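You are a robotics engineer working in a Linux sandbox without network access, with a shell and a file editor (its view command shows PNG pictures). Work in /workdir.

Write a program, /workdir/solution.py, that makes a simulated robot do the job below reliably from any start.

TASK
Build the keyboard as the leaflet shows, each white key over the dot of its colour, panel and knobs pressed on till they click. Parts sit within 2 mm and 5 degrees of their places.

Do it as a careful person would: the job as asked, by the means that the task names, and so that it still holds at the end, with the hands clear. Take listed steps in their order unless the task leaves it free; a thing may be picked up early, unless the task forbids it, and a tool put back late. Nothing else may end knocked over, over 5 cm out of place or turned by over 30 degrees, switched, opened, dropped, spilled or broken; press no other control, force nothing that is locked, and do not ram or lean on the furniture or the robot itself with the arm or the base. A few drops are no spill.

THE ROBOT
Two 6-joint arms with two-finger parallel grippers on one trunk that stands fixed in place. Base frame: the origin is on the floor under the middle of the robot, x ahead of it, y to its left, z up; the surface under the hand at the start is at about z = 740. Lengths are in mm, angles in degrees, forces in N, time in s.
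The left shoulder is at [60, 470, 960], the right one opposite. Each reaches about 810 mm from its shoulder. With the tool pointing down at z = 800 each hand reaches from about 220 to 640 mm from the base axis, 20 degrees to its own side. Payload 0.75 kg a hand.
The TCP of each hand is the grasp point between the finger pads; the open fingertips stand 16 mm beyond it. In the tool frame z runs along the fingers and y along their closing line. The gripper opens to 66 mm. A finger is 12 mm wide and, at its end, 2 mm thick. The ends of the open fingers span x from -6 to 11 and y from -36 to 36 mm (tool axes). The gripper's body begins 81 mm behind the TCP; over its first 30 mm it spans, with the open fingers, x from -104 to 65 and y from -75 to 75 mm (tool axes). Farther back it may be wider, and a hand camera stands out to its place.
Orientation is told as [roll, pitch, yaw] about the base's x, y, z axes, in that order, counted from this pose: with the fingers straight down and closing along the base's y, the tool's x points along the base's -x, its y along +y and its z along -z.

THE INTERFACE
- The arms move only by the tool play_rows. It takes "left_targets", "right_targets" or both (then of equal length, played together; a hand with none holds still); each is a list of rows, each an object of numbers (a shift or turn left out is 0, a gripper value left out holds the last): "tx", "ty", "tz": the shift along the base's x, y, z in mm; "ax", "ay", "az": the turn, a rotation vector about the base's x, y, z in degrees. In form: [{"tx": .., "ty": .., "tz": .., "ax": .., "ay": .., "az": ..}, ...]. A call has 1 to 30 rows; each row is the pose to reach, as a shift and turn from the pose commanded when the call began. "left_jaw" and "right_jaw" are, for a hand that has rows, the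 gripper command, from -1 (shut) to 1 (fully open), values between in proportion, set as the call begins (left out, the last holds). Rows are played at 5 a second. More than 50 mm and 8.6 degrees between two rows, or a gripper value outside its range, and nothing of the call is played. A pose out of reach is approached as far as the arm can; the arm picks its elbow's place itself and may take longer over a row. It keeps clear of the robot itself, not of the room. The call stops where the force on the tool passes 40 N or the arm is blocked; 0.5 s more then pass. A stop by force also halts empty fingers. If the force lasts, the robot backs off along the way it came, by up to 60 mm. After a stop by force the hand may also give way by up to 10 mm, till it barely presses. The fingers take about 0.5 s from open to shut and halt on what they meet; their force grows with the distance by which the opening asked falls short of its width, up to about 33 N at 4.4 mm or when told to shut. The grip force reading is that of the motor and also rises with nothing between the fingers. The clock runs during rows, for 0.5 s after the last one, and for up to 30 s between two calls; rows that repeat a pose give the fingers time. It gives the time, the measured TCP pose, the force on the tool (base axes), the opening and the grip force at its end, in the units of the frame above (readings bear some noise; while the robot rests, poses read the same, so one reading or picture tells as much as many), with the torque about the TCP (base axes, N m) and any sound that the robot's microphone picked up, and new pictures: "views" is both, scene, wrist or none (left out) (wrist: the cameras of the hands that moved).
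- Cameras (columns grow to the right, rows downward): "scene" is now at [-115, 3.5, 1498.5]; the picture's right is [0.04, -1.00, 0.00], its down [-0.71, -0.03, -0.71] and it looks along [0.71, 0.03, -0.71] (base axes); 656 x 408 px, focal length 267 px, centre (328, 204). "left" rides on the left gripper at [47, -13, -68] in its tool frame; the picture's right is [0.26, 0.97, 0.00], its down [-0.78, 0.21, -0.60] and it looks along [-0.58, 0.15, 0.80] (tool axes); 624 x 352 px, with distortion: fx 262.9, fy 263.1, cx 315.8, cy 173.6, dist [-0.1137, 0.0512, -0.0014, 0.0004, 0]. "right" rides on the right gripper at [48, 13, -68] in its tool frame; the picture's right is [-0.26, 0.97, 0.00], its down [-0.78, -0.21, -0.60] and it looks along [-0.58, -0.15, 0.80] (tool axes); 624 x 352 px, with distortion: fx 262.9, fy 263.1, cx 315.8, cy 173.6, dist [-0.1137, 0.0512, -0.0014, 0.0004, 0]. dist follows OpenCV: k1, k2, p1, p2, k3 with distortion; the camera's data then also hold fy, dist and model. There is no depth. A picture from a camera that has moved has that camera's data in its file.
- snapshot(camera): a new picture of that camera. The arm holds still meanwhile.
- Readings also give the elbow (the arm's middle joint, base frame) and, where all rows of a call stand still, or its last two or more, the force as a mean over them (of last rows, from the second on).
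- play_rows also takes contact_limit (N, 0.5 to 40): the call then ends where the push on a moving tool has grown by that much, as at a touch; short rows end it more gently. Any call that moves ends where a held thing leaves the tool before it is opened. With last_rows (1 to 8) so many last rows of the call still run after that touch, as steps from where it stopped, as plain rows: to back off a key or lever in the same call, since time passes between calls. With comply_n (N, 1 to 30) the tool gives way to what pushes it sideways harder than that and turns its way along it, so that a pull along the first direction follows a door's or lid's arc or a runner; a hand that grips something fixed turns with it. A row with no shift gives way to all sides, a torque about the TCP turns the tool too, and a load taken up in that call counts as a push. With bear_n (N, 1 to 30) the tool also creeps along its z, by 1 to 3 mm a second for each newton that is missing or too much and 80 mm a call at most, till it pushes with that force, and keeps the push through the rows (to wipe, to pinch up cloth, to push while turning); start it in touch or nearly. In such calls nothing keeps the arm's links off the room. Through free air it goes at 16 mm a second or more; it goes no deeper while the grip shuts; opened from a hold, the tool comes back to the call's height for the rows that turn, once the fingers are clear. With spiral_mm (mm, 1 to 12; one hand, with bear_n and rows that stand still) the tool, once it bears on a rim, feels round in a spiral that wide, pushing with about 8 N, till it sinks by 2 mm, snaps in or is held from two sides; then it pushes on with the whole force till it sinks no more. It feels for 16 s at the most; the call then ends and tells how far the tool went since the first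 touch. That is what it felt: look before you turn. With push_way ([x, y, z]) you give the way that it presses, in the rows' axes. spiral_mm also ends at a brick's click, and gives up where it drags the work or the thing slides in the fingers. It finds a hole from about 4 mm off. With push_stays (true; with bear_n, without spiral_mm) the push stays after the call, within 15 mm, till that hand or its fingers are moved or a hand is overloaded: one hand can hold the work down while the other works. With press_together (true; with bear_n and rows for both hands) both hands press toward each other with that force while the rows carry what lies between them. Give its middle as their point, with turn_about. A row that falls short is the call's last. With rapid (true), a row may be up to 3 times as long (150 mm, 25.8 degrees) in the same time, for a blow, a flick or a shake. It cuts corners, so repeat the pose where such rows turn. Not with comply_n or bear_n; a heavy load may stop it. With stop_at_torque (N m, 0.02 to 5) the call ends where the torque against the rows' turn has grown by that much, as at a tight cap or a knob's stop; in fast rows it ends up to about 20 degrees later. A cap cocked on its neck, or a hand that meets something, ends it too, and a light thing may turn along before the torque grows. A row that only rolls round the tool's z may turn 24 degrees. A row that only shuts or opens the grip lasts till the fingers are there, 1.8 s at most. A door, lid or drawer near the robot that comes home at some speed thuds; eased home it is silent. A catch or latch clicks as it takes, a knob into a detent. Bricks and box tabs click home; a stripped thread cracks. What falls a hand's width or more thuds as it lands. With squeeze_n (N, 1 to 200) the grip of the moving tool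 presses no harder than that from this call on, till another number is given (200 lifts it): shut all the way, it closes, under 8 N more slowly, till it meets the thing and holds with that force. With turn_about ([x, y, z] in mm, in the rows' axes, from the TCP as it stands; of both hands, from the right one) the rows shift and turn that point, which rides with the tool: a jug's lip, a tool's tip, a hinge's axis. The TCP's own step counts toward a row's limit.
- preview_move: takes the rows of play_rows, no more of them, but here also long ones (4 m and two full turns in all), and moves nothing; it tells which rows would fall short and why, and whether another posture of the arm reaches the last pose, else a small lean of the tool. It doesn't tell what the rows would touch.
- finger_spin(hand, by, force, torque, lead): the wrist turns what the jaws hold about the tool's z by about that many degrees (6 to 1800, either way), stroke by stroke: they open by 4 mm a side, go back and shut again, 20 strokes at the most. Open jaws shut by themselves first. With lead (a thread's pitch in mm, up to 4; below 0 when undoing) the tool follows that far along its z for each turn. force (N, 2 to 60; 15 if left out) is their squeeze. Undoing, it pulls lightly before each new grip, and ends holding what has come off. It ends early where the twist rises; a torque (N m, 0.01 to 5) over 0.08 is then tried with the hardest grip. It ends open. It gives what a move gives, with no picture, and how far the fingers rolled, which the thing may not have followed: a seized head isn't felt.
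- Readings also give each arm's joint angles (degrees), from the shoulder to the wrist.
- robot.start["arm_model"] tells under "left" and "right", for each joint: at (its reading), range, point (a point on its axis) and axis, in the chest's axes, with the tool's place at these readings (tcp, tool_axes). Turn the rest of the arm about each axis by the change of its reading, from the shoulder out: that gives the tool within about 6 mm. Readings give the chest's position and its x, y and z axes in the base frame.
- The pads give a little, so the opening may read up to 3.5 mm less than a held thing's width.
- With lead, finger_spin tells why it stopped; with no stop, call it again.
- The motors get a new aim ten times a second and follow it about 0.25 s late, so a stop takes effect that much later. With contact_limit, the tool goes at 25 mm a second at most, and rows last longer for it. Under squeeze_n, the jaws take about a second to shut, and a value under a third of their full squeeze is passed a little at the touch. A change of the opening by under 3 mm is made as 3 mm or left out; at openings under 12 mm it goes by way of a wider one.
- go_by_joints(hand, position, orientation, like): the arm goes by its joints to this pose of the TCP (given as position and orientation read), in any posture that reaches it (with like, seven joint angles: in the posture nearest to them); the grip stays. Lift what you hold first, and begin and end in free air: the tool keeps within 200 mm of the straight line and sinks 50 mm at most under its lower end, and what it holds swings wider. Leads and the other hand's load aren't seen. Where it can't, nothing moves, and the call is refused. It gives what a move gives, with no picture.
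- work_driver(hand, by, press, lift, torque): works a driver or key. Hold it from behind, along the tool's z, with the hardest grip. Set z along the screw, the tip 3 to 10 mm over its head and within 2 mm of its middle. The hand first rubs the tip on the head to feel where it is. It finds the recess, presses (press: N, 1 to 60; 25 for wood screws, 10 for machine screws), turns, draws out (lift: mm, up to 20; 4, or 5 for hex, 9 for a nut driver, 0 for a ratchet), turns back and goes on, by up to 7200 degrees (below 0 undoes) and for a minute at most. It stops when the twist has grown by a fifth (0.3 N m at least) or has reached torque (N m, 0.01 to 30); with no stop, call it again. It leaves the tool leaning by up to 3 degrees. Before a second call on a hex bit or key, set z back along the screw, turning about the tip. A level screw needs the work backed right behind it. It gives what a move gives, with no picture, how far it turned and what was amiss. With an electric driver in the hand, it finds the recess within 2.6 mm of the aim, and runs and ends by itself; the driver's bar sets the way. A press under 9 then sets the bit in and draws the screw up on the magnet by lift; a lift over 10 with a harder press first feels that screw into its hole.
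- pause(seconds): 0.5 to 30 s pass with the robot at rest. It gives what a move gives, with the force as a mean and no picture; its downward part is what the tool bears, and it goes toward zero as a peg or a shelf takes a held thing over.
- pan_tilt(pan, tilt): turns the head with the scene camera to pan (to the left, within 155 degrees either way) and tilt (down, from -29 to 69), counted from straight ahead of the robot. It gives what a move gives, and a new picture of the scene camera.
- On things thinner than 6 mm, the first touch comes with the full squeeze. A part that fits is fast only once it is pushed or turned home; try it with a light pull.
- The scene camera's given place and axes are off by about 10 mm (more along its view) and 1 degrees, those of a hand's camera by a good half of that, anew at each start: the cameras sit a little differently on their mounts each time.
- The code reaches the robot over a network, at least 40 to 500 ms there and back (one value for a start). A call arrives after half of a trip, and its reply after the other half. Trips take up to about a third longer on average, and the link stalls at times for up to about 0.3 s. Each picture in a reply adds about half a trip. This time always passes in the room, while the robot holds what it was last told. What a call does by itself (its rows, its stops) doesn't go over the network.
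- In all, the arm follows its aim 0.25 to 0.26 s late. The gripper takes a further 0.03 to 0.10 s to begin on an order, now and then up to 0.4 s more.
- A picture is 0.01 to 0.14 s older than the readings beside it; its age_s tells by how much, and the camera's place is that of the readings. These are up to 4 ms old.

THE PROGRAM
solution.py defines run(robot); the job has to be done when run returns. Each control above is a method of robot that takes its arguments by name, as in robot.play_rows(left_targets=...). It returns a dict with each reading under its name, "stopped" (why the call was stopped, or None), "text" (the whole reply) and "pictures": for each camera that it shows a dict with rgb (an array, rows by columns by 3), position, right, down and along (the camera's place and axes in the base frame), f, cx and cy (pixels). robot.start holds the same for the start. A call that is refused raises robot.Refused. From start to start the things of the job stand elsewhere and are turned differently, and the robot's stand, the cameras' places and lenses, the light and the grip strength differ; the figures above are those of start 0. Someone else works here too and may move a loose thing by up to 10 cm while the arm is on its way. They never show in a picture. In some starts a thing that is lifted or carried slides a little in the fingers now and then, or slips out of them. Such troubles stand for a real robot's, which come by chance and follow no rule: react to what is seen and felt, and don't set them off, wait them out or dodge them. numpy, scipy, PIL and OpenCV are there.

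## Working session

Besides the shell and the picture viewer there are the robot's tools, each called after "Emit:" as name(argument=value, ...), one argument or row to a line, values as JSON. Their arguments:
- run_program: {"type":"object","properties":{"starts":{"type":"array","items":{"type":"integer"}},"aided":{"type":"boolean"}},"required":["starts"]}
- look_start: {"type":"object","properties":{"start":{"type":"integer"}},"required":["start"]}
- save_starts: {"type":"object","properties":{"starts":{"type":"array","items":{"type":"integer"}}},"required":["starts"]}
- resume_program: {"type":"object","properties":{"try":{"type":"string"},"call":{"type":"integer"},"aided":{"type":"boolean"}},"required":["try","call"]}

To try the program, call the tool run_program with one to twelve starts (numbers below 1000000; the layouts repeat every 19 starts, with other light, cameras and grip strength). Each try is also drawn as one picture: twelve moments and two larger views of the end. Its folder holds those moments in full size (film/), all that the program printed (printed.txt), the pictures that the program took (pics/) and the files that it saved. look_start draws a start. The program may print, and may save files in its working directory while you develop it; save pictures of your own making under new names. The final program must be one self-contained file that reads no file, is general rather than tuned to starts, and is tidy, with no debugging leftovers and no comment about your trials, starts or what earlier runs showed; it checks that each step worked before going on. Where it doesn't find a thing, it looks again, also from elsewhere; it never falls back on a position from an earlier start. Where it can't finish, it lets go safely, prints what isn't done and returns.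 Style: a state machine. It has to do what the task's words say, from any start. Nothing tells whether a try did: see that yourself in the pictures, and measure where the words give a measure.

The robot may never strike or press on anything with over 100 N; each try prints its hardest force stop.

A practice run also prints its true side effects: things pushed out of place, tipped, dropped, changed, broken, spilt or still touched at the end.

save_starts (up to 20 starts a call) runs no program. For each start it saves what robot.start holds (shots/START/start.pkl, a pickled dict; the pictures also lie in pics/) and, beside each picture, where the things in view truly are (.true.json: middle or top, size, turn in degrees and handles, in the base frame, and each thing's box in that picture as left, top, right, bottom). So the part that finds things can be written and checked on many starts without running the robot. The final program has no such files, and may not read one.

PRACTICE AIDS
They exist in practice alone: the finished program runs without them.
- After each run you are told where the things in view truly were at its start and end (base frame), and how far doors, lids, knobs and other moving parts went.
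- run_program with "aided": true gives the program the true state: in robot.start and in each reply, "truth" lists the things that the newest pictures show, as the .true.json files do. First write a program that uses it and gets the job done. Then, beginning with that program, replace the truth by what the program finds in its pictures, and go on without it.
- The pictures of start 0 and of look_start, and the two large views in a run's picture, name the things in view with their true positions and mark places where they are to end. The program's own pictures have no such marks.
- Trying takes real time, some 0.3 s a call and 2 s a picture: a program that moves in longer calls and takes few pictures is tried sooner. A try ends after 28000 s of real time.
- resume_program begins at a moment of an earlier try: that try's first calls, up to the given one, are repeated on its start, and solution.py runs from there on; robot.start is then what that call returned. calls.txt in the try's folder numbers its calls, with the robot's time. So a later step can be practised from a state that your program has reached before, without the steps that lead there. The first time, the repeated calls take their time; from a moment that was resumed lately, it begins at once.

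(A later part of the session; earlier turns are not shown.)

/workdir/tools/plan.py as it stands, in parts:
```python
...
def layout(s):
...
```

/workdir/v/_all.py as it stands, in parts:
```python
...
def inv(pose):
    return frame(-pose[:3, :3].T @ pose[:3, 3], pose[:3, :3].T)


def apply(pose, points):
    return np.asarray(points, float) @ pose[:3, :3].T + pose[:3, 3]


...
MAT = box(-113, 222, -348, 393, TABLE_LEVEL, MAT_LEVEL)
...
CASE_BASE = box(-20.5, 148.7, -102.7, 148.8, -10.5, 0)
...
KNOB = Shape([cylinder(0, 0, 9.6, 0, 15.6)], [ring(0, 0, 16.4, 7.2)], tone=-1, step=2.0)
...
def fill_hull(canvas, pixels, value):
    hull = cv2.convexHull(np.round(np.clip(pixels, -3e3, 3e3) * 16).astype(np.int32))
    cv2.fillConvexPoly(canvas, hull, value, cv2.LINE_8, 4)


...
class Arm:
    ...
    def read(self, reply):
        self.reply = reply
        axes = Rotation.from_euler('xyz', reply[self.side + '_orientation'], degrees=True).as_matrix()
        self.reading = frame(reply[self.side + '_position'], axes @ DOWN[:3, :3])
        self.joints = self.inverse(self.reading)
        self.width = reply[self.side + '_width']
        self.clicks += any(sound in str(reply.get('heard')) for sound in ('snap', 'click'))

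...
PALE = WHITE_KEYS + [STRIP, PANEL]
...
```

```bash
cd /workdir && cat exp/dev.py && cat tools/brief.py && cat src/30_views.py && cat src/50_calibration.py
```

```text
# ======== development wrapper
import io, time, traceback, types, base64, zlib
NAMES=['red','orange','yellow','green','teal','blue','purple','pink']
KNOWN={'strip':STRIP,'black':BLACK_KEY,'wheel':WHEEL,'panel':PANEL,'knob':KNOB,**dict(zip(NAMES,WHITE_KEYS))}
def nm(shape): return next((k for k,v in KNOWN.items() if v is shape),'?')
REG={**KNOWN,**{'stand'+nm(k):v for k,v in STANDS.items()},**{'step%d'%i:s for i,s in enumerate(STEPS)}}
RID={id(v):k for k,v in REG.items()}
CLS={c.__name__:c for c in list(globals().values()) if isinstance(c,type) and c.__module__==Builder.__module__}
class Pk(pickle.Pickler):
    def persistent_id(self,o):
        if id(o) in RID: return ('reg',RID[id(o)])
        if isinstance(o,Spy): return ('robot',)
        if isinstance(o,types.GeneratorType): return ('none',)
        if isinstance(o,type) and CLS.get(o.__name__) is o: return ('cls',o.__name__)
        if isinstance(o,dict) and 'pictures' in o and 'text' in o: return ('reply',)
        if isinstance(o,Shape) and getattr(o,'_src',None): return ('moved',o._src[0],o._src[1].tolist())
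        if isinstance(o,View): return ('none',)
class Up(pickle.Unpickler):
    def persistent_load(self,p):
        if p[0]=='reg': return REG[p[1]]
        if p[0]=='robot': return self.robot
        if p[0]=='cls': return CLS[p[1]]
        if p[0]=='reply': return self.robot.start
        if p[0]=='moved': return REG[p[1]].moved(np.array(p[2]))
def dumps(o):
    f=io.BytesIO(); Pk(f).dump(o); return f.getvalue()
def loads(b,robot):
    u=Up(io.BytesIO(b)); u.robot=robot; return u.load()
_moved=Shape.moved
def moved(self,pose):
    o=_moved(self,pose); o._src=(RID[id(self)],pose.copy()) if id(self) in RID else None; return o
Shape.moved=moved
def slim(rep):
    s=dict(rep); s['pictures']={c:{k:v for k,v in p.items() if k!='rgb'} for c,p in rep.get('pictures',{}).items()}; return s
class Spy:
    def __init__(self,robot):
        self._r=robot; self.start=robot.start; self.Refused=robot.Refused; self.calls=[('start',{},slim(robot.start))]; self.t=robot.start['t']
    @property
    def n(self): return len(self.calls)-1
    def __getattr__(self,name):
        f=getattr(self._r,name)
        def g(**kw):
            try: rep=f(**kw)
            except self.Refused as e:
                self.calls.append((name,kw,str(e))); raise
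            self.calls.append((name,kw,slim(rep))); self.t=rep.get('t',self.t)
            odd=[l for l in rep['text'].split('\n') if any(w in l.lower() for w in ('sound','click','thud','heard','stopped','short','slid','left the'))]
            if odd: print('   !!',self.n,' | '.join(odd)[:300])
            return rep
        return g
SPY=[None]; VIEWS=[]; STATES=[]
def hook(cls,name,after,before=None):
    f=getattr(cls,name)
    def g(self,*a,**k):
        pre=before(self,*a,**k) if before else None
        r=f(self,*a,**k); after(self,r,pre,*a,**k); return r
    g.__name__=name; setattr(cls,name,g)
def fm(x,p=1): return np.array2string(np.asarray(x,float),precision=p,floatmode='fixed',separator=' ').replace('\n','')
def _v(self,r,pre):
    r.n=SPY[0].n; r.side=self.side; VIEWS.append((r.n,self.side,r.pose,self.tool,self.width))
hook(Arm,'view',_v)
hook(Load,'measure',lambda s,r,pre,view,tool,*a,**k: print('    held',view.n,'share %.2f'%r,'change',fm(untwist(inv(pre@s.site)@s.held@s.site))),lambda s,*a,**k: s.held.copy())
hook(Bench,'fit_case',lambda s,r,pre,view,guess,*a,**k: print('    case',view.n,'%.2f'%s.share,None if r is None else fm(untwist(inv(guess)@r),2)))
hook(Bench,'measure',lambda s,r,pre,thing,side,above: print('    measure',side.n,above.n,r,fm(s.shares,2),nm(thing.shape),fm(untwist(inv(pre)@thing.pose)),'at',fm(untwist(inv(s.case)@thing.pose))),lambda s,thing,*a: thing.pose.copy())
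def listing(b): return ' '.join('%s%s(%.0f,%.0f q%.2f)'%(nm(t.shape),'' if t.sure else '?',*apply(inv(b.case),t.middle)[:2],t.quality) for t in b.things)
hook(Bench,'observe',lambda s,r,pre,view,*a,**k: print('    observe',view.n,view.side,'gone:',[nm(t.shape) for t in pre if not any(o.shape is t.shape and norm(o.middle-t.middle)<8 for o in s.things)],'new:',[(nm(t.shape)+'?'*(not t.sure),round(float(t.quality),2)) for t in s.things if not any(o.shape is t.shape and norm(o.middle-t.middle)<8 for o in pre)]),lambda s,*a,**k:list(s.things))
hook(Bench,'seated',lambda s,r,pre,view,*a,**k: print('    seated',view.n,r,getattr(s,'verdict',None) and '%.2f n%.0f x%.2f'%s.verdict[:3]),lambda s,*a,**k: setattr(s,'verdict',None))
hook(Calibration,'add',lambda s,r,pre,arm,view,fit: print('    cal',view.n,arm.side,'%.2f'%fit.share))
hook(Arm,'press',lambda s,r,pre,tool,force,**k: print('    press',SPY[0].n,force,'F',s.reply[s.side+'_contact_force'],'moved',fm(apply(s.tool,TIP)-apply(tool,TIP),2),'dq',fm(s.joints-s.solve(tool),2),'cmd',fm(s.inverse(s.aim)-s.joints-s.sag(s.joints)-s.trim,2)))
hook(Arm,'grip',lambda s,r,pre,width,*a,**k: print('    grip',SPY[0].n,'%.1f'%width,'->',s.width,s.reply[s.side+'_finger_force']))
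hook(Arm,'sink',lambda s,r,pre,tool,drop=0.0,down=DOWNWARD,*a,**k: print('    sink',SPY[0].n,'drop %.1f lag %.1f'%(drop,r),'miss',fm(apply(s.tool,TIP)-apply(tool,TIP)-np.multiply(down,drop),2),fm(untwist(inv(tool)@s.tool)[3:]),'q',fm(s.joints,0),'F',s.reply[s.side+'_contact_force']))
hook(Rummage,'find',lambda s,r,pre,*a: print('    rummage',[v.n for v in s.views],'share %.2f'%r.share,fm(untwist(inv(s.bench.case)@r.pose),0)))
_seating=seating
def seating(shape,pose):
    r=_seating(shape,pose); print('    seating aside %.2f rise %.2f'%r,fm(untwist(pose),2)); return r
def watch(name):
    f=getattr(Builder,name)
    def g(self):
        STATES.append((name,SPY[0].n,dumps(self)))
        print('%s call %d t=%.0f cpu=%.0f'%(name.upper(),SPY[0].n,SPY[0].t,time.process_time()),self.arm.side,self.steps[0].name if self.steps else '')
        r=f(self)
        if name in ('survey',): print('   ',listing(self.bench))
        if name in ('choose','inspect') and r.__name__ in ('inspect','pick'):
            g_=self.grip; print('    ->',self.arm.side,nm(self.thing.shape),fm(untwist(inv(self.bench.case)@self.thing.pose),0),'cost %.1f fit %.1f'%(g_['cost'],g_['fitting']),'site',fm(g_['site'][:3,3]),'lean %.0f'%np.degrees(np.arccos(-(self.thing.pose@g_['pose'])[2,2])),'open %.0f'%g_['opening'])
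        if name in ('next_step',): save()
        return r
    g.__name__=name; setattr(Builder,name,g)
for _n in 'calibrate survey next_step choose find rummage inspect pick drag relocate carry stage hand_over lost approach peck release press check done mend review back_off give_up finish'.split():
    if hasattr(Builder,_n): watch(_n)
def save():
    if type(SPY[0]._r).__name__!='Fake': pickle.dump(dict(calls=SPY[0].calls,views=VIEWS,states=STATES),open('log.pkl','wb'))
def start_key(robot): return round(robot.start['right_position'][0]+robot.start['left_position'][1])
def run(robot):
    spy=SPY[0]=Spy(robot)
    try:
        b=setup(spy) if 'setup' in globals() else None
        (b or Builder(spy)).run()
    except Exception:
        print(traceback.format_exc()); builtins.print('CRASH',traceback.format_exc()[-600:])
    finally:
        print('END call %d t=%.0f cpu=%.0f'%(spy.n,spy.t,time.process_time())); save()
import sys,re
# brief.py run [from call] [to call]: compact log
t=open('/workdir/runs/%s/out.txt'%sys.argv[1]).read().split('\n'); lo=int(sys.argv[2]) if len(sys.argv)>2 else 0; hi=int(sys.argv[3]) if len(sys.argv)>3 else 10**9
full=len(sys.argv)>2; n=0; line=''
for l in t:
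    m=re.match(r'([A-Z_]+) call (\d+) t=(\d+)',l)
    if m: n=int(m[2])
    if not lo<=n<=hi: continue
    if full:
        l=re.sub(r' +',' ',l).replace('[ ','[').replace(' call ',' ').replace('. ',' ').replace('.]',']'); l=re.sub(r' cpu=\d+','',l)
        if l.startswith(' grip') and 'v' not in sys.argv[-1]: l=' g '+l.split()[4]
        print(l[:200]); continue
    if m:
        if m[1]=='NEXT_STEP': print(line); line='%s t=%s %s:'%(m[2],m[3],' '.join(l.split()[6:]))
        else: line+=' '+{'CHOOSE':'c','INSPECT':'i','PICK':'p'+(l.split()+['?']*3)[5][0].upper(),'CARRY':'','APPROACH':'a','PECK':'k','RELEASE':'r','CHECK':'ch'}.get(m[1],m[1]+'@'+m[2])
    elif 'seating' in l: line+='(%.1f,%.1f)'%(float(l.split()[2]),float(l.split()[4]))
    elif '!!' in l: line+=' <'+l.strip()[3:70]+'>'
    elif l and l[0]!=' ' and 'in its place' not in l: line+=' ['+l[:90]+']'
print(re.sub(' +',' ',line))
# ---------------------------------------------------------------- pictures and model fitting

GLARE, GLARE_SPREAD = 0.2, 0.5


class View:
    """An undistorted picture, its camera's pose and the pixels that the fingers leave free."""

    def __init__(self, picture, pose):
        self.pose, self.f = pose, picture['f']
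        rgb = picture['rgb'].astype(np.float32)
        height, width = rgb.shape[:2]
        self.centre = np.array([picture['cx'], picture['cy']], float)
        self.free = np.ones((height, width), np.uint8)
        if 'dist' in picture:
            lens = np.array([[self.f, 0, picture['cx']], [0, picture['fy'], picture['cy']], [0, 0, 1]])
            self.centre += (20, 12)
            plain = np.array([[self.f, 0, self.centre[0]], [0, self.f, self.centre[1]], [0, 0, 1]])
            maps = cv2.initUndistortRectifyMap(lens, np.array(picture['dist'], float), None, plain,
                                               (width + 40, height + 24), cv2.CV_32FC1)
            rgb = cv2.remap(rgb, *maps, cv2.INTER_CUBIC, borderMode=cv2.BORDER_REPLICATE)
            self.free = cv2.remap(self.free, *maps, cv2.INTER_NEAREST)
        self.rgb = rgb
        self.free = cv2.erode(self.free, np.ones((5, 5), np.uint8), borderValue=0)
        self.inside = self.free.copy()

    def project(self, points):
        local = apply(inv(self.pose), points)
        return self.f * local[..., :2] / np.maximum(local[..., 2:], 4.0) + self.centre

    def ground(self, pixels, height):
        """Where the rays through these pixels meet a level plane."""
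        pixels = np.asarray(pixels, float)
        rays = ((pixels - self.centre) / self.f) @ self.pose[:3, :2].T + self.pose[:3, 2]
        return self.pose[:3, 3] + rays * (height - self.pose[2, 3]) / np.minimum(rays[..., 2:], -0.05)

    def is_free(self, pixels):
        column, row = np.round(pixels).astype(int).T
        return self.free[np.clip(row, 0, len(self.free) - 1), np.clip(column, 0, self.free.shape[1] - 1)] > 0

    def colours(self, pixels):
        pixels = pixels.astype(np.float32)
        return cv2.remap(self.rgb, pixels[..., 0], pixels[..., 1], cv2.INTER_CUBIC, borderMode=cv2.BORDER_REPLICATE)

    def paint(self, canvas, shape, pose, value=1, origin=(0, 0), top_only=False):
        for solid in shape.solids:
            corners = solid.corners
            if top_only:
                face = np.argmax(solid.normals @ pose[2, :3])
                corners = corners[corners @ solid.normals[face] > solid.offsets[face] - 0.1]
            fill_hull(canvas, self.project(apply(pose, corners)) - origin, value)
        return canvas

    def visible(self, shape, pose, blockers=()):
        """The shape's edge samples in sight, and for each the way in space toward its brighter side."""
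        eye = apply(inv(pose), self.pose[:3, 3])
        rows = shape.samples
        pixels = self.project(apply(pose, rows[:, :3]))
        rays = eye - rows[:, :3]
        rays /= norm(rays)[:, None]
        facing = np.stack([(rows[:, 6:9] * rays).sum(1), (rows[:, 9:12] * rays).sum(1)], 1)
        outline = facing.min(1) <= 0
        keep = np.where(rows[:, 12] > 0, outline & (facing.max(1) > 0), facing.max(1) > 0.12)
        keep &= self.is_free(pixels) & (np.abs((rows[:, 3:6] * rays).sum(1)) < 0.97)
        rows, facing, outline = rows[keep], facing[keep], outline[keep]
        keep = np.ones(len(rows), bool)
        for other, other_pose in [(shape, pose), *blockers]:
            into = inv(other_pose) @ pose
            if other.solids and len(rows):
                keep &= ~other.hides(apply(into, rows[:, :3]), apply(into, eye))
        rows, facing, outline = rows[keep], facing[keep], outline[keep]
        first, second = rows[:, 6:9], rows[:, 9:12]
        brighter = np.zeros((len(rows), 3))
        if shape.tone < 0:
            brighter = (first + second) * (outline | (facing.min(1) < 0.12))[:, None]
        elif shape.tone > 0:
            up = pose[2, :3]
            for top, side, seen in ((first, second, facing[:, 0]), (second, first, facing[:, 1])):
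                brighter -= side * ((top @ up > 0.8) & (side @ up < 0.5) & (seen > 0))[:, None]
        marks = (first == second).all(1)
        brighter[marks] = shape.tone * np.cross(rows[:, 3:6], first)[marks]
        return rows[:, :3], rows[:, 3:6], brighter

    def edges(self, shape, pose, window, blockers=()):
        """Looks for the shape's edges within a window: points, pixels found, normals, and weights with polarities."""
        points, tangents, brighter = self.visible(shape, pose, blockers)
        if not len(points):
            return points, np.zeros((0, 2)), np.zeros((0, 2)), np.zeros(0)
        pixels = self.project(apply(pose, points))
        along = self.project(apply(pose, points + 0.2 * tangents)) - pixels
        along /= norm(along)[:, None] + 1e-9
        across = along[:, ::-1] * (-1, 1)
        polarity = np.sign(((self.project(apply(pose, points + 0.2 * brighter)) - pixels) * across).sum(1))
        polarity *= norm(brighter) > 0
        steps = np.arange(-window - 1.5, window + 1.51, 0.5)
        track = pixels[:, None] + steps[:, None] * across[:, None]
        profile = sum(self.colours(track + k * along[:, None]) for k in (-1, 0, 1)) / 3
        slope, light_slope = (np.where(polarity[:, None] == 0, norm(change), polarity[:, None] * change.sum(2) / 3 ** 0.5)
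                              for change in (level[:, 2:] - level[:, :-2] for level in (profile, profile ** 2)))
        steps, index = steps[1:-1], np.arange(len(points))
        peak = slope[:, 2:-2] * (slope[:, 2:-2] >= np.maximum(slope[:, 1:-3], slope[:, 3:-1]))
        best = np.argmax(peak * np.exp(-0.5 * (steps[2:-2] / window) ** 2), 1)
        weight = np.clip((peak[index, best] - 5) / 15, 0, 1)
        best += 1 + np.argmax([light_slope[index, best + k] for k in (1, 2, 3)], 0)
        before, top, after = (light_slope[index, best + k] for k in (-1, 0, 1))
        offset = steps[best] + np.clip(0.25 * (before - after) / np.minimum(before - 2 * top + after, -1e-6), -0.4, 0.4)
        worth = np.where((polarity == 0) & (shape.tone != 0), 0.3, 1)
        return points, pixels + (offset + GLARE * polarity)[:, None] * across, across, np.c_[weight * worth, worth, polarity]


def fill_hull(canvas, pixels, value):
    hull = cv2.convexHull(np.round(np.clip(pixels, -3e3, 3e3) * 16).astype(np.int32))
    cv2.fillConvexPoly(canvas, hull, value, cv2.LINE_8, 4)


class Fit:
    """A shape's pose fitted to the edges in some views, held loosely to a guess.

    Each sight is (view, shape, blockers). `spread` gives the guess's uncertainty in the shape's own frame.
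    `share` is the part of the expected edges that was found in place and `count` their number; `ends` is
    that part among the edges that fix the shape lengthwise or sideways, whichever is less.
    """

    def __init__(self, sights, guess, spread, windows=(6, 4, 2.5, 2), start=None):
        self.pose = guess if start is None else start
        self.share, self.count, self.ends, self.information = 0.0, 0, 0.0, np.zeros((7, 7))
        hold, self.glare = 1 / np.r_[spread, GLARE_SPREAD] ** 2, 0.0
        for window in windows:
            found = [(view, *view.edges(shape, self.pose, window, blockers)) for view, shape, blockers in sights]
            found = [item for item in found if len(item[1])]
            if not found:
                return
            weight, worth, polarity = np.concatenate([item[4] for item in found]).T
            for _ in range(4):
                error, slopes = (np.concatenate(part) for part in zip(*(self.misfit(*item[:4]) for item in found)))
                error, slopes = error - self.glare * polarity, np.c_[slopes, -polarity]
                trust = weight / (1 + (3 * error / window) ** 2) * 16 / window ** 2
                self.information = slopes.T @ (slopes * trust[:, None])
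                pull = slopes.T @ (trust * error) + hold * np.r_[untwist(inv(guess) @ self.pose), self.glare]
                step = np.linalg.solve(self.information + np.diag(hold), pull)
                self.pose, self.glare = self.pose @ twist(-step), self.glare - step[6]
        weight = weight * np.exp(-0.5 * (error / 0.7) ** 2)
        bearing = slopes[:, :2] ** 2 / (slopes[:, :3] ** 2).sum(1, keepdims=True)
        self.count = weight.sum()
        self.share, self.ends = self.count / worth.sum(), (weight @ bearing / (worth @ bearing + 0.5)).min()

    @property
    def merit(self):
        return self.share * (self.ends + 0.5) * self.count ** 0.3

    def misfit(self, view, points, pixels, across):
        into = inv(view.pose) @ self.pose
        local = apply(into, points)
        depth = np.maximum(local[:, 2:], 4.0)
        flat = local[:, :2] / depth
        error = ((view.f * flat + view.centre - pixels) * across).sum(1)
        slope = (view.f / depth * np.c_[across, -(across * flat).sum(1)]) @ into[:3, :3]
        return error, np.c_[slope, np.radians(np.cross(points, slope))]


def match(view, evidence, layers, poses, reach, margin=2, top_only=False):
    """Slides each pose's painted outline over a map of evidence: (score, moved pose), the best first."""
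    results, shape = [], layers[0][0]
    for pose in poses:
        pixels = view.project(apply(pose, shape.corners))
        low, high = np.floor(pixels.min(0)).astype(int) - margin, np.ceil(pixels.max(0)).astype(int) + margin
        if (high - low).max() > 900:
            continue
        stamp = np.zeros((high - low)[::-1], np.float32)
        for layer, value in layers:
            view.paint(stamp, layer, pose, value, low, top_only)
        window = cv2.warpAffine(evidence, np.float32([[1, 0, reach - low[0]], [0, 1, reach - low[1]]]),
                                tuple(int(n) for n in high - low + 2 * reach), flags=cv2.INTER_NEAREST)
        _, score, _, place = cv2.minMaxLoc(cv2.matchTemplate(window, stamp, cv2.TM_CCORR))
        middle = apply(pose, shape.middle)
        moved = view.ground(view.project(middle) + np.array(place) - reach, middle[2])
        results.append((score, shift(*(moved - middle)) @ pose))
    return sorted(results, key=lambda result: -result[0])


def best_fit(sights, guess, spread, scatter, tries, windows=(5, 3, 2, 2)):
    """The best of several fits that begin scattered about the guess."""
    random, middle = np.random.default_rng(0), shift(*sights[0][1].middle)
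    starts = [guess @ middle @ twist(random.normal(size=6) * scatter * bool(k)) @ inv(middle) for k in range(tries)]
    return max((Fit(sights, guess, spread, windows, start) for start in starts), key=lambda fit: fit.merit)


# ---------------------------------------------------------------- calibration

def redness(view):
    red, green, blue = cv2.split(view.rgb)
    return (np.clip((red - 1.75 * np.maximum(green, blue) - 5) / 10, -1, 1) * view.free).astype(np.float32)


def spot_case(view):
    """The case's rough pose in a picture of the whole table, or None."""
    evidence = redness(view)
    _, _, stats, centres = cv2.connectedComponentsWithStats(cv2.dilate(np.uint8(evidence > 0), np.ones((5, 5))))
    found = []
    for centre in centres[1:][stats[1:, 4] > 150]:
        x, y, _ = view.ground(centre, MAT_Z + 25)
        if 200 < x < 800 and abs(y) < 600:
            poses = [shift(x, y, MAT_Z + 10.5) @ turn('z', yaw) @ shift(-64, -23) for yaw in range(-40, 41, 5)]
            for reach in (30, 5):
                best = match(view, evidence, CASE_LAYERS, poses, reach, margin=12)[0]
                poses = [best[1] @ shift(64, 23) @ turn('z', yaw) @ shift(-64, -23) for yaw in range(-6, 7)]
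            found += [best] if best[1][0, 3] > 250 else []
    score, pose = max(found, key=lambda result: result[0], default=(0, None))
    return pose if score > 500 * (view.f / 270) ** 2 else None


def fit_case_from_afar(view, guess):
    """Fits the case in a picture of a camera whose pose is known only roughly."""
    evidence = redness(view)
    for reach, yaws in ((90, range(-12, 13, 3)), (10, range(-3, 4))):
        poses = [guess @ shift(64, 23, z) @ turn('z', yaw) @ shift(-64, -23) for yaw in yaws for z in (-14, 0, 14)]
        guess = match(view, evidence, CASE_LAYERS, poses, reach, margin=12)[0][1]
    random, best = np.random.default_rng(0), None
    for attempt in range(14):
        start = guess @ shift(64, 23) @ twist(random.normal(size=6) * (3, 3, 5, 2.5, 2.5, 1) * bool(attempt)) @ shift(-64, -23)
        fit = Fit([(view, CASE, ())], guess, (15, 15, 15, 5, 5, 5), (10, 7, 5, 3, 2, 2), start)
        best = fit if best is None or fit.count > best.count else best
        if best.share > 0.5 and attempt > 2:
            break
    return best


def fit_mount(arm, views):
    """Finds where the camera sits from the fingers' outlines. Tells whether it did."""
    for view in views:
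        view.pose, view.free = MOUNTS[arm.side], view.inside
    sights = [(view, FingerOutline(view.width), ()) for view in views]
    random, best = np.random.default_rng(0), None
    for attempt in range(60):
        start = twist(random.normal(size=6) * (5, 4, 6, 0.3, 0.3, 0.3) * bool(attempt))
        fit = Fit(sights, SAME, (5, 5, 7, 1, 1, 1), (30, 20, 10, 5, 3, 2, 2), start)
        best = fit if best is None or fit.count > best.count else best
        if best.share > 0.7 and attempt > 5:
            break
    arm.mount = inv(best.pose) @ MOUNTS[arm.side]
    return best.share > 0.5


class Calibration:
    """Finds the case's pose and the errors of the joints' readings from the hand cameras' sights of the case."""
    SPREAD = np.r_[30, 30, 1.0, 0.1, 0.1, 3, np.tile(np.r_[[2.5] * 6, 0.8, 0.5, 0.8, 0.3, 0.3, 0.3], 2)]

    def __init__(self, arms, case):
        self.arms, self.guess, self.case = arms, case, case
        self.values, self.sights = np.zeros(30), []

    def add(self, arm, view, fit):
        floor = np.diag(np.array([0.3, 0.3, 0.3, 0.07, 0.07, 0.07]) ** 2)
        spread = 2 * np.linalg.inv(fit.information[:6, :6] + 1e-4 * np.eye(6)) + floor
        self.sights.append((arm, view.joints, inv(view.pose) @ fit.pose, np.linalg.inv(np.linalg.cholesky(spread))))

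    def misfit(self, values):
        self.case = self.guess @ twist(values[:6])
        for arm, own in zip(self.arms, values[6:].reshape(2, 12)):
            arm.offsets, arm.seat = own[:6], twist(own[6:])
        errors = [weight @ untwist(inv(arm.tool_at(q) @ arm.mount @ seen) @ self.case) for arm, q, seen, weight in self.sights]
        return np.r_[np.ravel(errors), values / self.SPREAD]

    def solve(self):
        self.values = least_squares(self.misfit, self.values, loss='soft_l1', f_scale=2, max_nfev=25).x
        return self.misfit(self.values)[:6 * len(self.sights)].reshape(-1, 6)
```

```bash
cd /workdir; cat tools/far2.py; ls tools exp runs
```

```text
exec(open('plan.py').read().split("if __name__")[0])
for s in map(int,sys.argv[1].split(',')):
    B=layout(s); t=max((t for t in B.things if t.shape is BLACK_KEY and abs(t.middle[1])<150),key=lambda t:t.middle[0])
    B.things=[x for x in B.things if x.shape not in WHITE_KEYS]; B.fitted=[st.shape.moved(st.slots[0]) for st in STEPS[:9]]
    t0=time.time(); p=Planner(arms,B,STEPS[9],t); print(s,t.middle,p.first_grip()[0],round(time.time()-t0,1))
    for a in arms:
        G=p.skewed_picks(a)
        for w in np.unique(G['width']):
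            g=G[G['width']==w][0]; Q=inv(g['site'])@g['pose']; T=t.pose@g['pose']
            print('   ',a.side,w,'cost %.1f'%g['cost'],'site',g['site'][:3,3],np.round(Rotation.from_matrix(Q[:3,:3]).as_euler('XZY',degrees=True)),'open %.0f'%g['opening'],'room %.1f'%p.relief.room(hands(T[None],g['opening'])).min(),np.round(a.solve(T)))
exp:
body.py
cals.py
collect.py
dev.py
drop.py
only.py
peck.py
pos.py
pre.py
slack.py
sub.py

runs:
002_start1
003_start0
004_start0
005_start13
006_start0
007_start0
008_start0
008_start1
008_start2
008_start3
009_start0
010_start0
010_start13
010_start14
010_start17
010_start18
010_start9
011_start0
011_start13
011_start14
011_start17
011_start18
012_start0
013_start0
013_start14
013_start18
014_start0
014_start13
014_start14
014_start17
014_start18
015_start0
015_start13
015_start14
015_start17
015_start18
016_start0
016_start13
016_start14
017_start0
017_start13
017_start14
017_start17
017_start18
018_start0
018_start13
018_start14
018_start17
018_start18
019_start100
019_start101
019_start103
019_start104
019_start107
019_start108
019_start96
019_start97
021_start117
021_start120
021_start122
021_start125
021_start126
021_start132
022_start0
023_start1
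023_start11
023_start3
023_start4

tools:
ba0.py
ba1.py
ba2.py
base.py
body.py
body2.py
body3.py
brief.py
build.sh
chain.py
data.py
det.py
det2.py
dots.py
ed.py
edge.py
ev.py
far.py
far2.py
fing.py
fing2.py
fing3.py
fing4.py
force.py
held.py
held2.py
kin0.py
lib.py
mkdrop.py
mosaic.py
oor.py
pecks.py
pfit.py
pics.py
plan.py
rect.py
rectavg.py
replay.py
rum.py
seat.py
sv.py
svall.sh
t.py
t2.py
tab.py
tab2.py
up.py
```

```bash
cd /workdir/tools && cat plan.py | head -60; cat far.py; cat chain.py
```

```text
from det import *
def layout(s):
    T=json.load(open(f'/workdir/shots/{s}/pics/000_scene.true.json'))['things']
    p=[t for t in T if 'panel' in t['name']][0]['centre']; B=Bench(shift(p[0]-184,p[1]-273,759.5))
    for t in T:
        try: sh,P=truth_pose(t)
        except KeyError: continue
        if sh is not KNOB: B.things.append(Thing(sh,P,.9))
    rng=np.random.default_rng(s)
    for x,y in {6:[(240,-311)],8:[(251,-315)],12:[(255,-299)],18:[(246,-248)],14:[(-125,-197)]}.get(s,[]): B.things.append(Thing(KNOB,B.case@resting(KNOB,turn('z',rng.uniform(0,360))@turn('x',90+90*(s==14)),x,y,TABLE_LEVEL),.9))
    while sum(t.shape is KNOB for t in B.things)<3:
        P=B.case@shift(rng.uniform(0,150),rng.uniform(-330,-130),-10.5)
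        if Relief(B).room(apply(P,np.c_[circle(0,0,22,12),np.zeros(12)])).min()>-1: B.things.append(Thing(KNOB,P,.9))
    return B
class R: start=pickle.load(open('/workdir/shots/0/start.pkl','rb'))
arms=[Arm(R,k) for k in ('left','right')]
if __name__=='__main__':
  for s in map(int,sys.argv[1].split(',')):
    B=layout(s); out=[]; t0=time.time()
    for st in STEPS:
        c=[t for t in B.things if t.shape is st.shape]
        if not c: out.append(st.name[:3]+' none'); B.fitted.append(st.shape.moved(st.slots[0])); continue
        res=[(Planner(arms,B,st,t).first_grip(),t) for t in c]; (cost,arm,g),t=min(res,key=lambda r:r[0][0])
        fit=''.join(a.side[0] for a,gr in Planner(arms,B,st,t).fitting if len(gr))
        out.append(f"{st.name[:3]} {arm.side[0] if arm else '-'}{cost:.0f}>{fit.upper()}")
        B.things.remove(t); B.fitted.append(st.shape.moved(st.slots[0]))
        if t.shape in STANDS: B.stands.append((STANDS[t.shape],t.pose))
    print(s,B.case[:2,3].astype(int),round(time.time()-t0),' '.join(out))
exec(open('plan.py').read().split("if __name__")[0])
JOINT_HIGH[1]=68.5
def search(B,t,kind,pull=0,N=1500000):
    rng=np.random.default_rng(0); rel=Relief(B,t); out=[]
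    axes,xs,w,top=(SAME,(0,44),11.2,26.8) if kind=='w' else (SAME,(52,64),11.8,15.8) if kind=='t' else (shift(20)@turn('z',90),(-7,7),50,26.8)
    x,side,lean,yaw,tilt,depth=rng.uniform((xs[0],0,-62,-56,-30,4),(xs[1],360,62,56,30,14),(N,6)).T
    if kind=='l': yaw*=.4; tilt*=.5
    side=side//180*180; pose=np.tile(SAME,(N,1,1)); pose[:,:3,:3]=Rotation.from_euler('XZY',np.c_[tilt,yaw+side,lean+180],degrees=True).as_matrix()
    pose[:,0,3]=x; pose[:,2,3]=top+4.85*np.abs(pose[:,2,0])-depth
    tools=t.pose@axes@pose@shift(*np.negative(TIP)); eff=depth-w/2*np.abs(pose[:,2,1]/pose[:,1,1])
    slant=14*np.abs(pose[:,0,1])+6*np.abs(pose[:,2,1]); op=np.minimum((w+slant)/np.abs(pose[:,1,1])+8,66)
    for a in arms:
        k=np.flatnonzero(np.isfinite(a.strain(tools))&(eff>2))[:40000]
        room=np.concatenate([rel.room(hands(tools[p],op[p])).min(1) for p in np.array_split(k,len(k)//1000+1)]); k,room=k[room>2],room[room>2]
        for lo,hi in ((0,10),(10,20),(20,35),(35,56)):
          for tl in (10,30):
            m=np.flatnonzero((np.abs(yaw[k])>=lo)&(np.abs(yaw[k])<hi)&(np.abs(tilt[k])<tl))
            if len(m):
                j=m[eff[k[m]].argmax()]; i=k[j]; print('   ',kind,a.side,'eff %.1f depth %.1f x %.0f side %.0f lean %.0f yaw %.0f tilt %.0f open %.0f room %.1f n %d'%(eff[i],depth[i],x[i],side[i],lean[i],yaw[i],tilt[i],op[i],room[j],len(m)))
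for s in map(int,sys.argv[1].split(',')):
    B=layout(s); t=max((t for t in B.things if t.shape is BLACK_KEY and abs(t.middle[1])<150),key=lambda t:t.middle[0])
    B.things=[x for x in B.things if x.shape not in WHITE_KEYS]; B.fitted=[st.shape.moved(st.slots[0]) for st in STEPS[:9]]
    if len(sys.argv)>2: B.case=B.case@shift(-float(sys.argv[2]))
    print(s,t.middle)
    for kind in 'wt': search(B,t,kind,N=600000)
from plan import *
def chain(s,only=None,jit=None):
    B=layout(s); b=Builder(R); b.bench=B; out=[]; t0=time.time()
    if jit is not None:
        M=shift(*jit[:2]); B.case=B.mat=M@B.case
        for t in B.things: t.pose=M@t.pose
    for st in STEPS[int(os.environ.get('FROM',0)):]:
        b.steps=[st]; b.next_step(); txt=st.name[:3]+':'
        c=[t for t in B.things if t.shape is st.shape]
        if not c: out.append(txt+'none'); B.fitted.append(st.shape.moved(st.slots[0])); continue
        b.use=lambda arm: setattr(b,'arm',arm)
        for k in range(5):
            if b.choose().__name__!='inspect': txt+='NOGRIP'; B.things.remove(c[0]) if c[0] in B.things else 0; break
            a=b.arm; tool=b.thing.pose@b.grip['pose']; a.joints=a.solve(shift(z=32)@tool); a.load=Load(b.thing,b.grip,tool); a.width=a.load.width; B.take(b.thing)
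            txt+=a.side[0]+'~'*int(a.load.skewed); r=b.carry().__name__
            if r=='hand_over':
                pose,g=b.plan; o=b.arms[1-b.arms.index(a)]; old=a.load; a.load=None; a=b.arm=o; a.joints=a.solve(pose@g['pose']); a.load=Load(Thing(st.shape,pose,1,square=False),g,pose@g['pose']); a.load.fits=False; a.load.origin=old.origin; a.width=a.load.width
                txt+='H'; r=b.carry().__name__
            org=a.load.origin; a.load=None
            if r=='approach': break
            if r=='stage':
                txt+='BACK' if b.plan is org else ''
                B.things.append(Thing(st.shape,B.settled(st.shape,b.plan,25)[0],.75)); txt+='(%.0f)'%angle_between(b.plan[:3,2],(0,0,1)) if st.shape is KNOB else ''
            else: txt+=r.upper(); break
        else: txt+='LOOP'
        out.append(txt); B.fitted.append(st.shape.moved(st.slots[0]))
    print(s,round(time.time()-t0),' '.join(out),flush=True)
if __name__=='__main__':
    for s in map(int,sys.argv[1].split(',')): chain(s,jit=np.array(sys.argv[2].split(','),float) if len(sys.argv)>2 else None)
```

```bash
cd /workdir/tools && cat > maps.py <<'EOF'
exec(open('plan.py').read().split("if __name__")[0])
ims=[]
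for s in map(int,sys.argv[1].split(',')):
    B=layout(s); im=np.full((420,900,3),255,np.uint8)
    def pr(P): P=apply(inv(B.case),P); return np.c_[450-P[:,1]*.9,290-P[:,0]*.9]
    fill_hull(im,pr(apply(B.case,MAT.corners)),(200,200,200)); fill_hull(im,pr(apply(B.case,CASE_BASE.corners)),(0,0,200))
    for t in B.things:
        if t.shape is KNOB: continue
        for so in t.shape.solids: fill_hull(im,pr(apply(t.pose,so.corners)),(0,0,0) if t.shape not in PALE else (0,160,0))
    cv2.putText(im,'%d x=%.0f y=%.0f'%(s,*B.case[:2,3]),(5,30),0,1,(255,0,0),2); ims.append(cv2.resize(im,None,fx=.6,fy=.6,interpolation=cv2.INTER_AREA))
while len(ims)%2: ims.append(ims[0]*0)
cv2.imwrite('../v/a.png',np.vstack([np.hstack(ims[i:i+2]) for i in range(0,len(ims),2)]))
EOF
python3 maps.py 0,1,3,4,11,7
```

```text
(no output)
```

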